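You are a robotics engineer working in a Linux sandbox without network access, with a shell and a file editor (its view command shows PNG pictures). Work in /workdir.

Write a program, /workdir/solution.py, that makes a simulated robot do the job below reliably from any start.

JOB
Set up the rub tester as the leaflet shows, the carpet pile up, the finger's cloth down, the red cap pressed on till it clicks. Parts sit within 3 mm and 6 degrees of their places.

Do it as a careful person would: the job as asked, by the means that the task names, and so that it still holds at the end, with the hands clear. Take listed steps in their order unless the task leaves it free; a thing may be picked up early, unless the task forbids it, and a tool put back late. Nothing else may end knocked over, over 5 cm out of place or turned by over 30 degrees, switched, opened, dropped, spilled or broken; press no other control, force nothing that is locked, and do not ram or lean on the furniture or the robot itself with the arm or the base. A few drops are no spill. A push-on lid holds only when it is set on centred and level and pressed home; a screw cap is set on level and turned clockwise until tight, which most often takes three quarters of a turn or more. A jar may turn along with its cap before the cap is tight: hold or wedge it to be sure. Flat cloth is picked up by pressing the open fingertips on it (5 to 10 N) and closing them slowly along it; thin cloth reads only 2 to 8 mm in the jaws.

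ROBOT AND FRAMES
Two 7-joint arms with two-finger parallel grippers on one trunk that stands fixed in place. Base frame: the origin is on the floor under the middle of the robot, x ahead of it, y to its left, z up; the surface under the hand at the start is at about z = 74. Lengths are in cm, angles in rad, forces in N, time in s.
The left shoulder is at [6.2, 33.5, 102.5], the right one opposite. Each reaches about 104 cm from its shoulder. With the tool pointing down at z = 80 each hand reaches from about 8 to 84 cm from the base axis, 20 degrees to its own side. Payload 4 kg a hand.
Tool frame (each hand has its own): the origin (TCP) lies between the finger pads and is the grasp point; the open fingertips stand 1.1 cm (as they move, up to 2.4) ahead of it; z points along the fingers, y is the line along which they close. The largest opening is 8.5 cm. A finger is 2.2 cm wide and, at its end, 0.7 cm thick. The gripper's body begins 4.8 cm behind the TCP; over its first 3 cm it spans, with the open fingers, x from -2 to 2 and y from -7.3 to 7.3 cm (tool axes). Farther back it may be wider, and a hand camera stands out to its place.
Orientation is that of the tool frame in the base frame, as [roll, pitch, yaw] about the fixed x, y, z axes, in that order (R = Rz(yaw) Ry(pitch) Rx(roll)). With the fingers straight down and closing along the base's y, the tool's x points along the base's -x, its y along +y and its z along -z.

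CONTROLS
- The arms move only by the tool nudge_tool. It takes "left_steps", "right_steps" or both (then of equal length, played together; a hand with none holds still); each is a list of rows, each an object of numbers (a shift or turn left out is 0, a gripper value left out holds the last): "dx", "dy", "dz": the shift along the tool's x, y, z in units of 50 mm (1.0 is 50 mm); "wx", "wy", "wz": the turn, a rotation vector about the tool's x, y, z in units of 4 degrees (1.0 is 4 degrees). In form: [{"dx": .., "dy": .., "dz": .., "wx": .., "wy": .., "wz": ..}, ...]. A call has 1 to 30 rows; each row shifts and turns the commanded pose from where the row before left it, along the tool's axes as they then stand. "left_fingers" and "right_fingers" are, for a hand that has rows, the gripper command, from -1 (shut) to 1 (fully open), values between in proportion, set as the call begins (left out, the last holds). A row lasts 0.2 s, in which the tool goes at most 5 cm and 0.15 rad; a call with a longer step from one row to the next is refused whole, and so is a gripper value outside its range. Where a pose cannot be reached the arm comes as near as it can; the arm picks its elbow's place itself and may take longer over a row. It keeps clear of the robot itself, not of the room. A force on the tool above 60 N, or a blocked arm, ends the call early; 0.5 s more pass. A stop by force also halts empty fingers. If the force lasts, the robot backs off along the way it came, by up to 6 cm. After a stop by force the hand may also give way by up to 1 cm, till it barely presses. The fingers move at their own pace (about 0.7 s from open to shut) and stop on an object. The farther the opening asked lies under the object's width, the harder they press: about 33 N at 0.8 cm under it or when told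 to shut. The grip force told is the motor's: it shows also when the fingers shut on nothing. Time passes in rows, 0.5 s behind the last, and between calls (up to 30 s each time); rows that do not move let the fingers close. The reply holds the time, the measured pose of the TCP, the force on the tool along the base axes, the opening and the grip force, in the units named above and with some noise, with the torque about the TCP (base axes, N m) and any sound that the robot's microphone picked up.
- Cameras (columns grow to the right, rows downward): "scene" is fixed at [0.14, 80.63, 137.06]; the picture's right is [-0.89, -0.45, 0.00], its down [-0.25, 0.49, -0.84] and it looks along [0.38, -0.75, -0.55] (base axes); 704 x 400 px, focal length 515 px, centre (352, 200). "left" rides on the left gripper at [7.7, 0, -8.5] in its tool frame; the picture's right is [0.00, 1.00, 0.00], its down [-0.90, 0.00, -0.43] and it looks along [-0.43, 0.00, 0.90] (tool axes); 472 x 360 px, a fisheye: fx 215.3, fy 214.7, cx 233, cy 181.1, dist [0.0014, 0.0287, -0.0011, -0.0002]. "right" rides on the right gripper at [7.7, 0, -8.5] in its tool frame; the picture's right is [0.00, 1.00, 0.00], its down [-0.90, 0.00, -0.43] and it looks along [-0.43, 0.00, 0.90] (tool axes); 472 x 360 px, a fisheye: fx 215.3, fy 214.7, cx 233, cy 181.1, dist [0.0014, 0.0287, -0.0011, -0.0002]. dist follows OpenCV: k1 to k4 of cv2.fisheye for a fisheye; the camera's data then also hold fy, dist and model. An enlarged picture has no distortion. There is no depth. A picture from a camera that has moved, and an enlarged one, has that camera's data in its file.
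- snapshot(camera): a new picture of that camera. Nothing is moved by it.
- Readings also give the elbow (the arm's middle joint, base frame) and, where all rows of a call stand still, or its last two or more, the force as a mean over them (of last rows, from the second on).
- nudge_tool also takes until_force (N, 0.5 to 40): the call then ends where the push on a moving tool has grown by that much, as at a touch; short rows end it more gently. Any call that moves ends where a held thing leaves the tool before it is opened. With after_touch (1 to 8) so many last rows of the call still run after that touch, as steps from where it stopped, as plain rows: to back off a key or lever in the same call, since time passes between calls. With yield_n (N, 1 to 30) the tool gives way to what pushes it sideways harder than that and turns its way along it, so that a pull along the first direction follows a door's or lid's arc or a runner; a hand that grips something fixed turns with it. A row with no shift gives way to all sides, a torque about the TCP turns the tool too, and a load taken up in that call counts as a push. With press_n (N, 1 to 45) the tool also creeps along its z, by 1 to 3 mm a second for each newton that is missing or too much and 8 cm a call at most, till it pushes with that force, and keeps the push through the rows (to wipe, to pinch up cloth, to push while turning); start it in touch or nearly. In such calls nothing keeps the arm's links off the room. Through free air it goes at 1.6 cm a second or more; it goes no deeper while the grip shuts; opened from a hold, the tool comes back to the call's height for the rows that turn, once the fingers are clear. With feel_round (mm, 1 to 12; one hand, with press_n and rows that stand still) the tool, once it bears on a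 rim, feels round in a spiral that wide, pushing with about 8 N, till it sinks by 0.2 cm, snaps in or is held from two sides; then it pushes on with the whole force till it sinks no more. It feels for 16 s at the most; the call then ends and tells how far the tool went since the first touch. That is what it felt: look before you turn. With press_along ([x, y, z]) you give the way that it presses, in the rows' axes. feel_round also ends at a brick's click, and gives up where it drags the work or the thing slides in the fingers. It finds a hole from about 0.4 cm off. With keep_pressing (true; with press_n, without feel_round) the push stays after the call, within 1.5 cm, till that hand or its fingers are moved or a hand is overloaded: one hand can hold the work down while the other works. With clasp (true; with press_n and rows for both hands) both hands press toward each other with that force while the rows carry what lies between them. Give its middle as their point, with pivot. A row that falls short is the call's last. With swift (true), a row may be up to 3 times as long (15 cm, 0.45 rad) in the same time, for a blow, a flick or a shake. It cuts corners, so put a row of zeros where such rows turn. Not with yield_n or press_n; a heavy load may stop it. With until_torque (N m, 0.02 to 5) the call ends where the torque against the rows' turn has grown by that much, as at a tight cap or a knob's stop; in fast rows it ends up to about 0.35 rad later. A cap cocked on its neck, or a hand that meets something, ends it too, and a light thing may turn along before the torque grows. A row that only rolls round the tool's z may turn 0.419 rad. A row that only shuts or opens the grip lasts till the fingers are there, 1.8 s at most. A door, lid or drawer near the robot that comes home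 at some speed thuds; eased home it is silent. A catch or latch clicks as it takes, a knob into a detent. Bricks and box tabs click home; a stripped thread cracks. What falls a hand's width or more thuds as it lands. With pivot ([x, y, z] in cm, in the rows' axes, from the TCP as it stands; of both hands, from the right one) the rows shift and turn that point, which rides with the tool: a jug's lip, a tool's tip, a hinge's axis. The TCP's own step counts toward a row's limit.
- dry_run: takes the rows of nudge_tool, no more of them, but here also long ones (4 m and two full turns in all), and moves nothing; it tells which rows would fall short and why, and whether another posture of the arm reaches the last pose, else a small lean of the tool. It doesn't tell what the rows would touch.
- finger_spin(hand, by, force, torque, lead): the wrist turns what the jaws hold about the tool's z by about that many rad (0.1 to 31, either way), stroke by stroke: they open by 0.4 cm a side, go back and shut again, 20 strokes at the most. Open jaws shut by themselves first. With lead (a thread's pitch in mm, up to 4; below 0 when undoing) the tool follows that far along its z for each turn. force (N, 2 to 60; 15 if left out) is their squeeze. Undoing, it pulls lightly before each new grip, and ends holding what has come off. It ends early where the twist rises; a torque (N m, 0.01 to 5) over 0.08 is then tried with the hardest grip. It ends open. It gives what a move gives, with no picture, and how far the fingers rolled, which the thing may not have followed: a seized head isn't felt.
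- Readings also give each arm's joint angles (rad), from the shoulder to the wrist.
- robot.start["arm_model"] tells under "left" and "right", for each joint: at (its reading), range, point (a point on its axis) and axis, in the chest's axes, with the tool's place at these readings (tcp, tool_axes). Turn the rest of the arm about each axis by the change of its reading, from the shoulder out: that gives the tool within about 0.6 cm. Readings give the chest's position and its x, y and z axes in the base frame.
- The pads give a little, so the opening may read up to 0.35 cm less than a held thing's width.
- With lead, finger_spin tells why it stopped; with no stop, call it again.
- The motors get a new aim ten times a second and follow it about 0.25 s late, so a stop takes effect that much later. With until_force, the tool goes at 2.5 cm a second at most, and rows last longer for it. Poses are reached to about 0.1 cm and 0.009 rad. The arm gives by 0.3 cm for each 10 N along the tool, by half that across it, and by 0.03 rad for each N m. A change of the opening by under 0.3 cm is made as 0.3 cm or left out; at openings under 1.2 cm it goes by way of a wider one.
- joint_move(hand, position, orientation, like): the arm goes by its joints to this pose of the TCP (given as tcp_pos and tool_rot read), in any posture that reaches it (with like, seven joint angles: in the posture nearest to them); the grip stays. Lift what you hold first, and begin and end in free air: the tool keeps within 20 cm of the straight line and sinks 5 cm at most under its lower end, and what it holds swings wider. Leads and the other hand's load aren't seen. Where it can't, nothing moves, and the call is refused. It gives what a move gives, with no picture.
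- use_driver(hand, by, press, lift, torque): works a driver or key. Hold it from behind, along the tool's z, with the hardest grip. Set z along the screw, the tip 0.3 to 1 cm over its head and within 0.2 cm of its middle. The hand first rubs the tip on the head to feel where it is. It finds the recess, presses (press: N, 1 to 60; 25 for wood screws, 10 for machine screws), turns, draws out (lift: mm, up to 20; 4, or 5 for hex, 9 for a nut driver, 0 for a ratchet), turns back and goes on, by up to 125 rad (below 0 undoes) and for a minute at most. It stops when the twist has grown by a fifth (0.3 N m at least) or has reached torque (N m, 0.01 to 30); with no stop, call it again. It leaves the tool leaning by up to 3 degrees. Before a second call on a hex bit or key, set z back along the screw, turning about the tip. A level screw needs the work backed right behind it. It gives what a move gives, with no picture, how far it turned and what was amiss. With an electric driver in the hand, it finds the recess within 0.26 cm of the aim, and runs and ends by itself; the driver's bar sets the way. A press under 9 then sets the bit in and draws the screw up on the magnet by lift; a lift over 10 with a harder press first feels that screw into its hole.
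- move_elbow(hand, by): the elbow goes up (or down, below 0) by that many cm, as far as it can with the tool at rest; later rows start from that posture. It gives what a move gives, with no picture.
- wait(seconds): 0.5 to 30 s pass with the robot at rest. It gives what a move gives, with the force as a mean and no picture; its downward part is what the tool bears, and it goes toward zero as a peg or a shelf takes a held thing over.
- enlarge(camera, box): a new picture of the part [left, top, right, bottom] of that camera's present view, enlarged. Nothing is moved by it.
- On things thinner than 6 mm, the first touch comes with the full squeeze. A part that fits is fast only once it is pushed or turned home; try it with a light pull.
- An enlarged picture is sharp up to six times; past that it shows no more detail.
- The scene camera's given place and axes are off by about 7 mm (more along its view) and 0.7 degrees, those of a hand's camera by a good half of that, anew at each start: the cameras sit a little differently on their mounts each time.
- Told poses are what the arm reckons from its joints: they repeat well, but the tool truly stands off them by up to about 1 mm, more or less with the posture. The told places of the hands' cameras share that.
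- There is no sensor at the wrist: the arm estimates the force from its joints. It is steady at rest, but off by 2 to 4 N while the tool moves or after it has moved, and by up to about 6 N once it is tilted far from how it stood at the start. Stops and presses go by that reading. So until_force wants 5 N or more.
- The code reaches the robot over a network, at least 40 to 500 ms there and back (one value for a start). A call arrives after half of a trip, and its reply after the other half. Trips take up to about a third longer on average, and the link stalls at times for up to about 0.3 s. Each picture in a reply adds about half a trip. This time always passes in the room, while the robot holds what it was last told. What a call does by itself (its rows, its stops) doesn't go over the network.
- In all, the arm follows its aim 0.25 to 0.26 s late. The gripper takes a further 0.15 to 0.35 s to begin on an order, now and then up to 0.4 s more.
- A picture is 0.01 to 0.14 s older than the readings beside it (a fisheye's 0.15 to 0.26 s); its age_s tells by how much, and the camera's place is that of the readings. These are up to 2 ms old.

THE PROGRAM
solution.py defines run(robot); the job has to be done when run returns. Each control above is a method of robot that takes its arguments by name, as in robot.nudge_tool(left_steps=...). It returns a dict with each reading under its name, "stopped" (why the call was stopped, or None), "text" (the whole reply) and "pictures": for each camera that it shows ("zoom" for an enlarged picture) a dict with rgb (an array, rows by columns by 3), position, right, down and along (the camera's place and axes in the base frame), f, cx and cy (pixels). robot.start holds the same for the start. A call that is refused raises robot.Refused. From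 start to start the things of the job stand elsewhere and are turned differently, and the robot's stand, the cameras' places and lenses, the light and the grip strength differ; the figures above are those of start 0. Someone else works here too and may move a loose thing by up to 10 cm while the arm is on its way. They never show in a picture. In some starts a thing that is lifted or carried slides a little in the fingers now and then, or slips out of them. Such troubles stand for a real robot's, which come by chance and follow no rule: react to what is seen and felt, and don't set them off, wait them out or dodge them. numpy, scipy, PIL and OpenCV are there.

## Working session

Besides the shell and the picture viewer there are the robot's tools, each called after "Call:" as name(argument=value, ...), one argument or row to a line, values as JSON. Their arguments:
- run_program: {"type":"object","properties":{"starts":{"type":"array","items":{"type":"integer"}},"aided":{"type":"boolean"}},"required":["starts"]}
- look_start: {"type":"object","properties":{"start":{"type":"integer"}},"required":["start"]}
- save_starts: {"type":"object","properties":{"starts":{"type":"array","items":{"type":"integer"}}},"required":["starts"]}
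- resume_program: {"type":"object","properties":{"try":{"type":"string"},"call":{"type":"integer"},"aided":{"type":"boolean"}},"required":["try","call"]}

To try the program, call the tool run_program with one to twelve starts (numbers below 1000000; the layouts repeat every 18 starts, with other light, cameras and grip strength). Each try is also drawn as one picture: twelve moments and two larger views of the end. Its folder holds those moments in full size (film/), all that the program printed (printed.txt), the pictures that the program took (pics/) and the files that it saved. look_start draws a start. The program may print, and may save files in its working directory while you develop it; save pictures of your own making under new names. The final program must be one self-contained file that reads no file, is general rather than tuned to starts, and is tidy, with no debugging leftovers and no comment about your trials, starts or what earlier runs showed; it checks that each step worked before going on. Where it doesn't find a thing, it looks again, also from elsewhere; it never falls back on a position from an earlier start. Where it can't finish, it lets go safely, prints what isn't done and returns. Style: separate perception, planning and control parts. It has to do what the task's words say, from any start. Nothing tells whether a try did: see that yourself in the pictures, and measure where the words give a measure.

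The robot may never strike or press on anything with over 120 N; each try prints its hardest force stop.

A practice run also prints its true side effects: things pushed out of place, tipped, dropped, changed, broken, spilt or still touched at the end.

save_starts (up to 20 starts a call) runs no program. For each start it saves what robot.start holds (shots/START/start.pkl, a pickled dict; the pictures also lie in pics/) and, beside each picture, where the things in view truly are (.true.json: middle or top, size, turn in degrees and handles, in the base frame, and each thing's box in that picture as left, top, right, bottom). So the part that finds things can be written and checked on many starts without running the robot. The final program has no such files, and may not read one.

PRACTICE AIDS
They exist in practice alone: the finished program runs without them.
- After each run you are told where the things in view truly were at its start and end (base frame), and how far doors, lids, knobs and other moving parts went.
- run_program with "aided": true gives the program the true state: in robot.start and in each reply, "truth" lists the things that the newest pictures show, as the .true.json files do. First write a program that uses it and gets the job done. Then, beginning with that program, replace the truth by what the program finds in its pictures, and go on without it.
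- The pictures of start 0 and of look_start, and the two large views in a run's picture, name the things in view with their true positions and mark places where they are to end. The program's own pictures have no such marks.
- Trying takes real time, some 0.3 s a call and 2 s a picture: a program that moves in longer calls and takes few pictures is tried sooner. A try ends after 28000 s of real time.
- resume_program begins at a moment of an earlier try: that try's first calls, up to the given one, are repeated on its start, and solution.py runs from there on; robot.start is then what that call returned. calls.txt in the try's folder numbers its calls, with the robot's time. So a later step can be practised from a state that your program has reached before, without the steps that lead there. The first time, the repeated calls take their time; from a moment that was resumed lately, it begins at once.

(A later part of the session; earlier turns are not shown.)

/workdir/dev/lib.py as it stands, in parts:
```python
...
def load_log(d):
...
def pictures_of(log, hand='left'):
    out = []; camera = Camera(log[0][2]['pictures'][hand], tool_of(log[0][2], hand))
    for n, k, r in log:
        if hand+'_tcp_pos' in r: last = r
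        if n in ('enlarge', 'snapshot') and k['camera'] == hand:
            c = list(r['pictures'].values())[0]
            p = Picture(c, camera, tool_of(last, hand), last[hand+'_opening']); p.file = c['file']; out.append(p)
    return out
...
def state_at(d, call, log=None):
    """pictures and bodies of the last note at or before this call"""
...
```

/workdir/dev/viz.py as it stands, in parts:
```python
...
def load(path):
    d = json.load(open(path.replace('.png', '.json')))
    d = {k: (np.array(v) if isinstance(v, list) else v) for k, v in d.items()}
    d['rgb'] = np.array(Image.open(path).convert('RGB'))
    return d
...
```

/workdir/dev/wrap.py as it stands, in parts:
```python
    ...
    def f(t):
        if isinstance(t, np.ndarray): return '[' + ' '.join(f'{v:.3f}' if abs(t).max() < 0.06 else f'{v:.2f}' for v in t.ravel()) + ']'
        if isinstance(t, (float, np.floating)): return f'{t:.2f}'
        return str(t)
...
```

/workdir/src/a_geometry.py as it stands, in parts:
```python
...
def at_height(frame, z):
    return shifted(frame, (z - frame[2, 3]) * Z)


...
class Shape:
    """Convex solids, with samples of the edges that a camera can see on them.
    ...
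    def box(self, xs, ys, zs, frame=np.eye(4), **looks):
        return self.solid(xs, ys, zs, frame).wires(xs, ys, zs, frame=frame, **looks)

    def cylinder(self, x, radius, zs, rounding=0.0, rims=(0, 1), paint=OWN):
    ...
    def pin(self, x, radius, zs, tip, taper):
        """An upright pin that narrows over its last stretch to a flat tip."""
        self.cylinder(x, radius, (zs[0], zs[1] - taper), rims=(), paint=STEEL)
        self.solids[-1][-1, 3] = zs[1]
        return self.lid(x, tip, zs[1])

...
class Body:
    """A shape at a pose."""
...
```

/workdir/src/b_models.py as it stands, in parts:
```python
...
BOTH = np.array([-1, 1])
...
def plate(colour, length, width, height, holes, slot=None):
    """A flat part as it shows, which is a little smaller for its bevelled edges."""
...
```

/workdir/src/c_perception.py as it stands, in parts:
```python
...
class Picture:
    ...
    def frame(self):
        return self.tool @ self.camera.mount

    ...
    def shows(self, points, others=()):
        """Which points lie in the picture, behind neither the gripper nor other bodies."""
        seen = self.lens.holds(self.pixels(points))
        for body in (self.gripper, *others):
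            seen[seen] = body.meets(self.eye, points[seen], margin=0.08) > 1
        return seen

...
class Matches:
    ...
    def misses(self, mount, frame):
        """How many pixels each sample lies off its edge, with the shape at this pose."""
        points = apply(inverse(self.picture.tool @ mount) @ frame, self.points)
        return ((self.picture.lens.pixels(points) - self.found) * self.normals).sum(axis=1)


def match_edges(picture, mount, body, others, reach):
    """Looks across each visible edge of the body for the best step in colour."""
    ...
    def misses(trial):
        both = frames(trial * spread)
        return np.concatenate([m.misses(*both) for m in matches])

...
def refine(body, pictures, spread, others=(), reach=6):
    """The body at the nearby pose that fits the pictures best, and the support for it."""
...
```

```bash
cd /workdir && cat > dev/shapefit.py <<'EOF'
import os; os.environ['SRC']='a-c'
exec(open('/workdir/dev/lib.py').read())
runs = ['010_start1', '010_start3', '010_start4', '010_start2','011_start10','011_start12','011_start8']
name = sys.argv[1]
makers = dict(
 carpet=(lambda a,b,c,d,h,z0: Shape("purple").box(a * BOTH, b * BOTH, (z0, 0.3), rims=(0,)).box(c * BOTH, d * BOTH, (0.3, h), rims=(1,)), [6.47,2.47,6.45,2.45,0.8,0.0]),
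 block=(lambda l, w, h, r1, r2, top: plate('black',l, w, h, [(0.4, r1), (2.0, r2)]).pin(-2, 0.4, (h, top), 0.25, 0.4), [6, 2.8, 1.6, .58, .38, 4.2]),
 cap=(lambda r,h,z0,rd: Shape("red", 0.15, round=True).cylinder(0, r, (z0, h), rounding=rd), [1.2,2.3,0.0,0.04]))
make, v = makers[name]; v = np.array(v, float)
obs = []
for run in runs:
    d = '/workdir/runs/'+run; log = load_log(d)
    fs = pickle.load(open(d+'/fits.pkl', 'rb'))
    cs = [f['call'] for f in fs if f['what'] == 'check '+name][:2]
    if len(cs) < 2: continue
    pics = []
    for c in cs:
        p, b = state_at(d, c, log); pics += p
    allp = [p for p in pictures_of(log)[:10] if p.shows(b[name].skin).mean()>0.7]
    for p in allp+pics: p.camera = pics[0].camera
    obs.append([pics+allp, at_height(b[name].frame, 74.0 if 0 else b['tester'].frame[2, 3]), [x for n, x in b.items() if n != name]])
    print(run, len(pics), len(allp), b['tester'].frame[2,3])
def cost(v):
    sh = make(*v); tot = 0; n = 0; sup = []
    for o in obs:
        b, s = refine(Body(sh, o[1]), o[0], (.1, .1, 0, 0, 0, 0 if sh.round else .02), o[2], reach=5)
        for p in o[0]:
            m = match_edges(p, p.camera.mount, b, o[2], 4); e = m.misses(p.camera.mount, b.frame)
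            tot += (m.strength*np.minimum(e*e, 4)+(1-m.strength)*2).sum(); n += len(e)
        sup.append(round(s, 2))
    return tot/n, sup
best = cost(v); print(v, best)
for step in (0.06, 0.03):
    for rep in range(2):
        for i in range(len(v)):
            for s in (step, -step):
                w = v.copy(); w[i] += s
                if w[i] < 0: continue
                c = cost(w)
                if c[0] < best[0]: v, best = w, c; break
print(name, np.round(v, 3), best)
EOF
(python3 dev/shapefit.py carpet > /tmp/a.txt &); python3 dev/shapefit.py block | tail -2;  python3 dev/shapefit.py cap | tail -2; cat /tmp/a.txt
```

```text
[6.   2.8  1.6  0.58 0.38 4.2 ] (np.float64(1.0224954758300788), [0.93, 0.91, 0.92, 0.91, 0.71, 0.92])
block [6.03 2.83 1.6  0.55 0.35 4.26] (np.float64(0.8115076721076657), [0.93, 0.92, 0.94, 0.91, 0.71, 0.93])
[1.2  2.3  0.   0.04] (np.float64(0.9843593706675531), [0.88, 0.89, 0.88])
cap [1.2  2.33 0.06 0.04] (np.float64(0.8840346148188765), [0.88, 0.89, 0.87])
010_start1 2 4 73.95814156064658
010_start3 2 1 73.94814156064658
010_start4 2 1 73.90814156064657
010_start2 2 2 73.99814156064657
011_start10 2 2 73.94814156064658
011_start12 2 2 73.94814156064658
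011_start8 2 2 73.96814156064657
[6.47 2.47 6.45 2.45 0.8  0.  ] (np.float64(0.4630994495888537), [0.97, 0.98, 0.98, 0.99, 0.98, 0.98, 0.99])
carpet [6.5  2.47 6.45 2.45 0.77 0.03] (np.float64(0.4368653030753329), [0.98, 0.98, 0.98, 0.99, 0.98, 0.98, 0.99])
```

```bash
cd /workdir && wc -l src/*.py src_v1/*.py && cat src/a_geometry.py src/b_models.py
```

```text
   263 src/a_geometry.py
   127 src/b_models.py
   483 src/c_perception.py
   192 src/d_planning.py
   314 src/e_control.py
   200 src_v1/a_geometry.py
   110 src_v1/b_models.py
   380 src_v1/c_perception.py
   192 src_v1/d_planning.py
   314 src_v1/e_control.py
  2575 total
"""Sets up the rub tester: carpet, frame, crank block, arm, cap, finger, weight.

Lengths are in cm, angles in rad, and poses are 4 x 4 matrices. The file has five
parts: geometry, models, perception, planning and control.
"""
import itertools
from dataclasses import dataclass, replace
from functools import cached_property, lru_cache

import cv2
import numpy as np
from scipy.spatial.transform import Rotation

# ======================================================================================
# Geometry
# ======================================================================================

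X, Y, Z = np.eye(3)
OWN, STEEL, PLAIN = range(3)
RANDOM = np.random.default_rng(0)


def pose(place=(0, 0, 0), turn=(0, 0, 0)):
    """The pose at a place, turned by a rotation vector; or many of them."""
    place, turn = np.broadcast_arrays(np.asarray(place, float), turn)
    out = np.tile(np.eye(4), place.shape[:-1] + (1, 1))
    turns = Rotation.from_rotvec(np.array(turn, float).reshape(-1, 3)).as_matrix()
    out[..., :3, :3] = turns.reshape(place.shape + (3,))
    out[..., :3, 3] = place
    return out


def inverse(frame):
    return np.linalg.inv(frame)


def apply(frame, points):
    return np.asarray(points) @ frame[:3, :3].T + frame[:3, 3]


def shifted(frame, by):
    out = frame.copy()
    out[:3, 3] += by
    return out


def at_height(frame, z):
    return shifted(frame, (z - frame[2, 3]) * Z)


def turn_of(frame):
    return Rotation.from_matrix(frame[:3, :3]).as_rotvec()


def yaw_of(frame):
    return np.arctan2(frame[1, 0], frame[0, 0])


def tilt_of(frame):
    """The angle between a frame's z and the vertical."""
    return np.arccos(np.clip(frame[2, 2], -1, 1))


def unit(vectors):
    return vectors / (np.linalg.norm(vectors, axis=-1, keepdims=True) + 1e-12)


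def span(low, high, step):
    """The middles of equal pieces, each about a step long."""
    count = max(1, round((high - low) / step))
    return low + (np.arange(count) + 0.5) * (high - low) / count


def within(limit, step):
    count = int(limit / step + 1e-6)
    return step * np.arange(-count, count + 1)


def around(count):
    angles = span(0, 2 * np.pi, 2 * np.pi / count)
    return np.stack([np.cos(angles), np.sin(angles), np.zeros(count)], axis=1)


def grid(*axes):
    return np.stack(np.meshgrid(*axes, indexing="ij"), axis=-1)


class Shape:
    """Convex solids, with samples of the edges that a camera can see on them.

    A solid is an array of planes (normal, offset). An edge sample is a point, a tangent,
    the normals of the two faces that meet there, and the radius by which they are
    rounded. A mark, such as a hole's rim, has only one face. A sample's paint tells
    which colour ends at it: the shape's own, that of steel, or none.
    """

    def __init__(self, colour=None, step=0.25, round=False):
        self.colour, self.step, self.round = colour, step, round
        self.solids = []
        self.edges = np.zeros((0, 4, 3))
        self.radii = np.zeros(0)
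        self.paints = np.zeros(0, int)

    def _add(self, points, tangent, face, other, radius, paint):
        rows = np.stack(np.broadcast_arrays(points, tangent, face, other), axis=1)
        self.edges = np.concatenate([self.edges, rows])
        self.radii = np.r_[self.radii, np.full(len(rows), radius)]
        self.paints = np.r_[self.paints, np.full(len(rows), paint)]
        return self

    def _ring(self, radius):
        return around(max(12, int(2 * np.pi * radius / self.step)))

    def solid(self, xs, ys, zs, frame=np.eye(4)):
        """A box without edges to see."""
        ends, normals = np.sort([xs, ys, zs], axis=1), np.r_[-frame[:3, :3].T, frame[:3, :3].T]
        self.solids.append(np.c_[normals, np.r_[-ends[:, 0], ends[:, 1]] + normals @ frame[:3, 3]])
        return self

    def wires(self, xs, ys, zs, rounding=0.0, frame=np.eye(4), rims=(0, 1), paint=OWN):
        """The edges of a box; rims chooses among those of its bottom and its top."""
        inner, axes = np.sort([xs, ys, zs], axis=1) + [rounding, -rounding], frame[:3, :3].T
        for along, a, b in ((0, 1, 2), (1, 0, 2), (2, 0, 1)):
            for i, j in itertools.product((0, 1), rims if b == 2 else (0, 1)):
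                points = (span(*inner[along], self.step)[:, None] * axes[along]
                          + inner[a, i] * axes[a] + inner[b, j] * axes[b] + frame[:3, 3])
                self._add(points, axes[along], (2 * i - 1) * axes[a], (2 * j - 1) * axes[b],
                          rounding, paint)
        return self

    def box(self, xs, ys, zs, frame=np.eye(4), **looks):
        return self.solid(xs, ys, zs, frame).wires(xs, ys, zs, frame=frame, **looks)

    def cylinder(self, x, radius, zs, rounding=0.0, rims=(0, 1), paint=OWN):
        normals = np.concatenate([around(16), [-Z, Z]])
        self.solids.append(np.c_[normals, np.r_[radius + normals[:16, 0] * x, -zs[0], zs[1]]])
        axis = x * X + span(zs[0] + rounding, zs[1] - rounding, self.step)[:, None] * Z
        for i, j in itertools.product((-1, 1), (-1, 1)):
            self._add(axis, Z, i * X, j * Y, radius, paint)
        out = self._ring(radius)
        for end in rims:
            face = (2 * end - 1) * Z
            points = x * X + zs[end] * Z + (radius - rounding) * out - rounding * face
            self._add(points, np.cross(Z, out), face, out, rounding, paint)
        return self

    def pin(self, x, radius, zs, tip, taper):
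        """An upright pin that narrows over its last stretch to a flat tip."""
        self.cylinder(x, radius, (zs[0], zs[1] - taper), rims=(), paint=STEEL)
        self.solids[-1][-1, 3] = zs[1]
        return self.lid(x, tip, zs[1])

    def lid(self, x, radius, z):
        """The bright top of a round piece of steel."""
        out = self._ring(radius)
        return self._add(x * X + z * Z + radius * out, np.cross(Z, out), Z, out - Z, 0.0, STEEL)

    def circle(self, x, radius, z, face=Z):
        out = self._ring(radius)
        return self._add(x * X + z * Z + radius * out, np.cross(Z, out), face, 0 * Z, 0.0, PLAIN)

    def line(self, start, end, face=Z):
        start, way = np.array(start, float), np.subtract(end, start)
        points = start + span(0, np.linalg.norm(way), self.step)[:, None] * unit(way)
        return self._add(points, unit(way), face, 0 * Z, 0.0, PLAIN)

    def rectangle(self, xs, half, z, face=Z):
        corners = [(xs[0], -half, z), (xs[1], -half, z), (xs[1], half, z), (xs[0], half, z)]
        for start, end in zip(corners, corners[1:] + corners[:1]):
            self.line(start, end, face)
        return self

    def outline(self, eyes, every=1):
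        """For each eye and edge sample: its place, the way outward, and how many faces show."""
        points, tangents, faces, others = self.edges[::every].astype(np.float32).transpose(1, 0, 2)
        sight = eyes[..., None, :].astype(np.float32) - points
        fronts = ((sight * faces).sum(-1) > 0).astype(int) + ((sight * others).sum(-1) > 0)
        outward = unit(np.cross(tangents, sight))
        outward *= np.where((outward * (faces + others)).sum(-1, keepdims=True) < 0, -1, 1)
        return points + outward * self.radii[::every, None], outward, fronts

    @cached_property
    def skin(self):
        """Points on the surface, along all edges."""
        points, _, faces, others = self.edges.transpose(1, 0, 2)
        return points + unit(faces + others) * self.radii[:, None]

    @cached_property
    def corners(self):
        """The corners of the box around the shape."""
        return np.array(list(itertools.product(*zip(self.skin.min(0), self.skin.max(0)))))

    @cached_property
    def size(self):
        return np.ptp(self.skin, axis=0)

    @cached_property
    def centre(self):
        """The middle of the shape without its pins."""
        bulk = self.skin[self.paints == OWN]
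        return (bulk.min(axis=0) + bulk.max(axis=0)) / 2

    @cached_property
    def landmarks(self):
        """Points by which two poses of the shape are compared."""
        return self.corners * ([0, 0, 1] if self.round else 1)


@dataclass(frozen=True, eq=False)
class Body:
    """A shape at a pose."""
    shape: Shape
    frame: np.ndarray

    @cached_property
    def skin(self):
        return apply(self.frame, self.shape.skin)

    @property
    def middle(self):
        return apply(self.frame, self.shape.centre)

    def shifted(self, by):
        return Body(self.shape, shifted(self.frame, by))

    def on_level(self, z):
        """The body raised or lowered until its lowest point is at this height."""
        return self.shifted((z - self.skin[:, 2].min()) * Z)

    def meets(self, starts, ends, margin=0.0):
        """After what share of each way it meets the body, grown by a margin; else infinity."""
        back = inverse(self.frame)
        starts, ways = apply(back, starts), (ends - starts) @ self.frame[:3, :3]
        shares = np.full(len(ways), np.inf)
        for planes in self.shape.solids:
            rise = ways @ planes[:, :3].T + 1e-12
            crossing = (planes[:, 3] + margin - starts @ planes[:, :3].T) / rise
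            enter = np.where(rise < 0, crossing, 0).max(axis=1, initial=0)
            leave = np.where(rise > 0, crossing, 1).min(axis=1, initial=1)
            shares = np.where(enter < leave, np.minimum(shares, enter), shares)
        return shares

    def distance(self, points):
        """A lower bound of each point's distance from the body; negative inside it."""
        points = apply(inverse(self.frame), points)
        return np.min([(points @ planes[:, :3].T - planes[:, 3]).max(axis=1)
                       for planes in self.shape.solids], axis=0)

    def offset(self, other):
        """How far any landmark lies from its like on the other body."""
        marks = self.shape.landmarks
        return np.linalg.norm(apply(self.frame, marks) - apply(other.frame, marks), axis=1).max()

    def gap(self, others, limit=2.0):
        """The least distance from other bodies, up to a limit."""
        gaps = [limit]
        for other in others:
            for a, b in ((self, other), (other, self)):
                near = ((b.skin > a.skin.min(0) - limit) & (b.skin < a.skin.max(0) + limit)).all(1)
                if near.any():
                    gaps.append(a.distance(b.skin[near]).min())
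        return min(gaps)


# ======================================================================================
# Models: the tester, its parts and the gripper
# ======================================================================================
# The tester's frame lies on the bench under the spindle, with x toward the carpet's bed
# and y toward the leaflet. A part's frame lies in the middle of its underside, with x
# along its length.

BED_X, BED_Z, POST_X = 20.5, 3.0, 9.0
CRANK_PIN, SMALL_HOLE, BIG_HOLE = -2.0, -10.3, 9.9
BOTH = np.array([-1, 1])


def tester_shape():
    shape = Shape("teal", step=0.4)
    shape.box((-5, 30), 5.5 * BOTH, (0, BED_Z), rounding=0.3)
    shape.box(5 * BOTH, 5.5 * BOTH, (BED_Z - 0.6, 5), rounding=0.3)
    shape.step = 0.2
    shape.circle(0, 2.3, 5.02)
    shape.pin(0, 0.5, (5, 6.4), tip=0.35, taper=0.3)
    shape.pin(1.6, 0.3, (5, 6.2), tip=0.2, taper=0.3)
    shape.cylinder(POST_X, 0.9, (BED_Z, 6.6), rounding=0.05, rims=(1,), paint=PLAIN)
    shape.pin(POST_X, 0.4, (6.6, 8.8), tip=0.25, taper=0.4)
    fence = dict(zs=(BED_Z, BED_Z + 0.5), rounding=0.13, paint=PLAIN)
    for end in BOTH:
        shape.pin(BED_X + end * 7.5, 0.3, (BED_Z, 5.8), tip=0.15, taper=0.4)
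        shape.line((BED_X - 4.4, end * 2.5, BED_Z), (BED_X + 4.4, end * 2.5, BED_Z))
        shape.box(BED_X + end * np.array([6.6, 7.0]), 2.6 * BOTH, **fence)
        for side in BOTH:
            shape.box(BED_X + end * np.array([4.5, 7.0]), (side * 2.6, side * 3.0), **fence)
    return shape


def plate(colour, length, width, height, holes, slot=None):
    """A flat part as it shows, which is a little smaller for its bevelled edges."""
    xs, ys, zs = (length / 2 - 0.03) * BOTH, (width / 2 - 0.03) * BOTH, (0, height)
    shape = Shape(colour).wires(xs, ys, zs)
    for z, face in ((0, -Z), (height, Z)):
        for x, radius in holes:
            shape.circle(x, radius, z, face)
        if slot:
            shape.rectangle(*slot, z, face)
    if not slot:
        return shape.solid(xs, ys, zs)
    for end, slot_end, side in zip(xs, slot[0], BOTH):
        shape.solid((end, slot_end), ys, zs).solid(xs, (side * slot[1], side * ys[1]), zs)
    return shape


def leaflet_shape():
    """The room behind the tester in which the leaflet leans."""
    slope = pose((0, 6.5, 0), -0.63 * X)
    shape = Shape(step=1.0).solid((-10, 42), (0, 20), (0, 33), slope)
    for z in range(0, 34, 2):
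        shape.line(*apply(slope, [(-10, 0, z), (42, 0, z)]))
    return shape


@dataclass(frozen=True, eq=False)
class Part:
    name: str
    shape: Shape
    seat: tuple     # x and z of its underside on the tester
    entry: float    # how far over its seat it first meets a fence, pin or hole
    width: float    # between the jaws
    hold: float     # the height at which the pads take it
    likes: int      # how many turns about its upright axis look alike
    flips: bool     # whether it is the same upside down
    carrier: str    # the thing that decides where exactly it sits


TESTER, LEAFLET = tester_shape(), leaflet_shape()
CARPET = Part(
    "carpet", Shape("purple").box(6.47 * BOTH, 2.47 * BOTH, (0, 0.3), rims=(0,))
    .box(6.45 * BOTH, 2.45 * BOTH, (0.3, 0.8), rims=(1,)),
    seat=(BED_X, BED_Z), entry=0.5, width=5.0, hold=0.5, likes=2, flips=False, carrier="tester")
FRAME = Part(
    "frame", plate("grey", 16.8, 5.8, 0.9, [(-7.5, 0.38), (7.5, 0.38)], (5.6 * BOTH, 1.6)),
    seat=(BED_X, 4.0), entry=1.8, width=5.8, hold=0.5, likes=2, flips=True, carrier="tester")
BLOCK = Part(
    "block", plate("black", 6.0, 2.8, 1.6, [(0.4, 0.58), (2.0, 0.38)])
    .pin(CRANK_PIN, 0.4, (1.6, 4.2), tip=0.25, taper=0.4),
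    seat=(-0.4, 5.0), entry=1.4, width=2.8, hold=0.7, likes=1, flips=False, carrier="tester")
ARM = Part(
    "arm", plate("yellow", 23.4, 3.0, 1.0, [(SMALL_HOLE, 0.48), (BIG_HOLE, 0.88)],
                 ((0.3, 5.9), 0.48)),
    seat=(7.9, 6.6), entry=2.6, width=3.0, hold=0.5, likes=1, flips=True, carrier="block")
CAP = Part(
    "cap", Shape("red", 0.15, round=True).cylinder(0, 1.2, (0, 2.3), rounding=0.04)
    .circle(0, 0.5, 0, -Z),
    seat=(-2.4, 7.6), entry=1.6, width=2.4, hold=1.1, likes=24, flips=False, carrier="arm")
FINGER = Part(
    "finger", Shape("grey", 0.15, round=True).cylinder(0, 0.8, (0, 5.2), rims=(0,))
    .lid(0, 0.8, 5.2).pin(0, 0.4, (5.2, 7.6), tip=0.25, taper=0.4),
    seat=(17.8, 4.0), entry=3.6, width=1.6, hold=4.4, likes=24, flips=False, carrier="arm")
WEIGHT = Part(
    "weight", Shape("blue", round=True).cylinder(0, 2.3, (0, 2.2), rounding=0.05)
    .circle(0, 0.58, 2.2).circle(0, 0.58, 0, -Z),
    seat=(17.8, 9.2), entry=2.4, width=4.6, hold=0.8, likes=24, flips=True, carrier="finger")
PARTS = CARPET, FRAME, BLOCK, ARM, CAP, FINGER, WEIGHT


def fingertip(opening):
    """How far the fingertips stand ahead of the TCP; they swing on links."""
    return np.sqrt(5.74 ** 2 - (opening / 2 - 0.544) ** 2) - 3.28


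@lru_cache(maxsize=None)
def gripper_shape(opening):
    """The gripper in the tool frame."""
    shape, half, tip = Shape("black", step=0.4), opening / 2, fingertip(opening)
    for side in BOTH:
        shape.box(1.1 * BOTH, (side * half, side * (half + 0.8)), (tip - 3.8, tip))
        shape.box(1.1 * BOTH, (side * half, side * (half + 1.5)), (tip - 3.8, tip - 1.2))
        shape.box(1.4 * BOTH, (side * half, side * (half + 2.4)), (tip - 5.0, tip - 3.5))
        for start, end, wide in (((half + 2.55, tip - 5.1), (6.2, -7.5), 1.4),
                                 ((half + 0.8, tip - 4.2), (1.3, -7.7), 2.0)):
            way = np.subtract(end, start) * [side, 1]
            link = pose((0, side * start[0], start[1]), np.arctan2(way[1], way[0]) * X)
            shape.box(wide * BOTH, (-0.6, np.hypot(*way) + 0.6), 0.65 * BOTH, link)
    return shape.box(3.8 * BOTH, 4.3 * BOTH, (-16, -6.3))


# The hand's camera and the arm's last link, in the tool frame.
WRIST = (Shape(step=1.0).box((3.8, 10.5), 2.4 * BOTH, (-14, -7.3))
         .box(5 * BOTH, 5 * BOTH, (-36, -16)))
```

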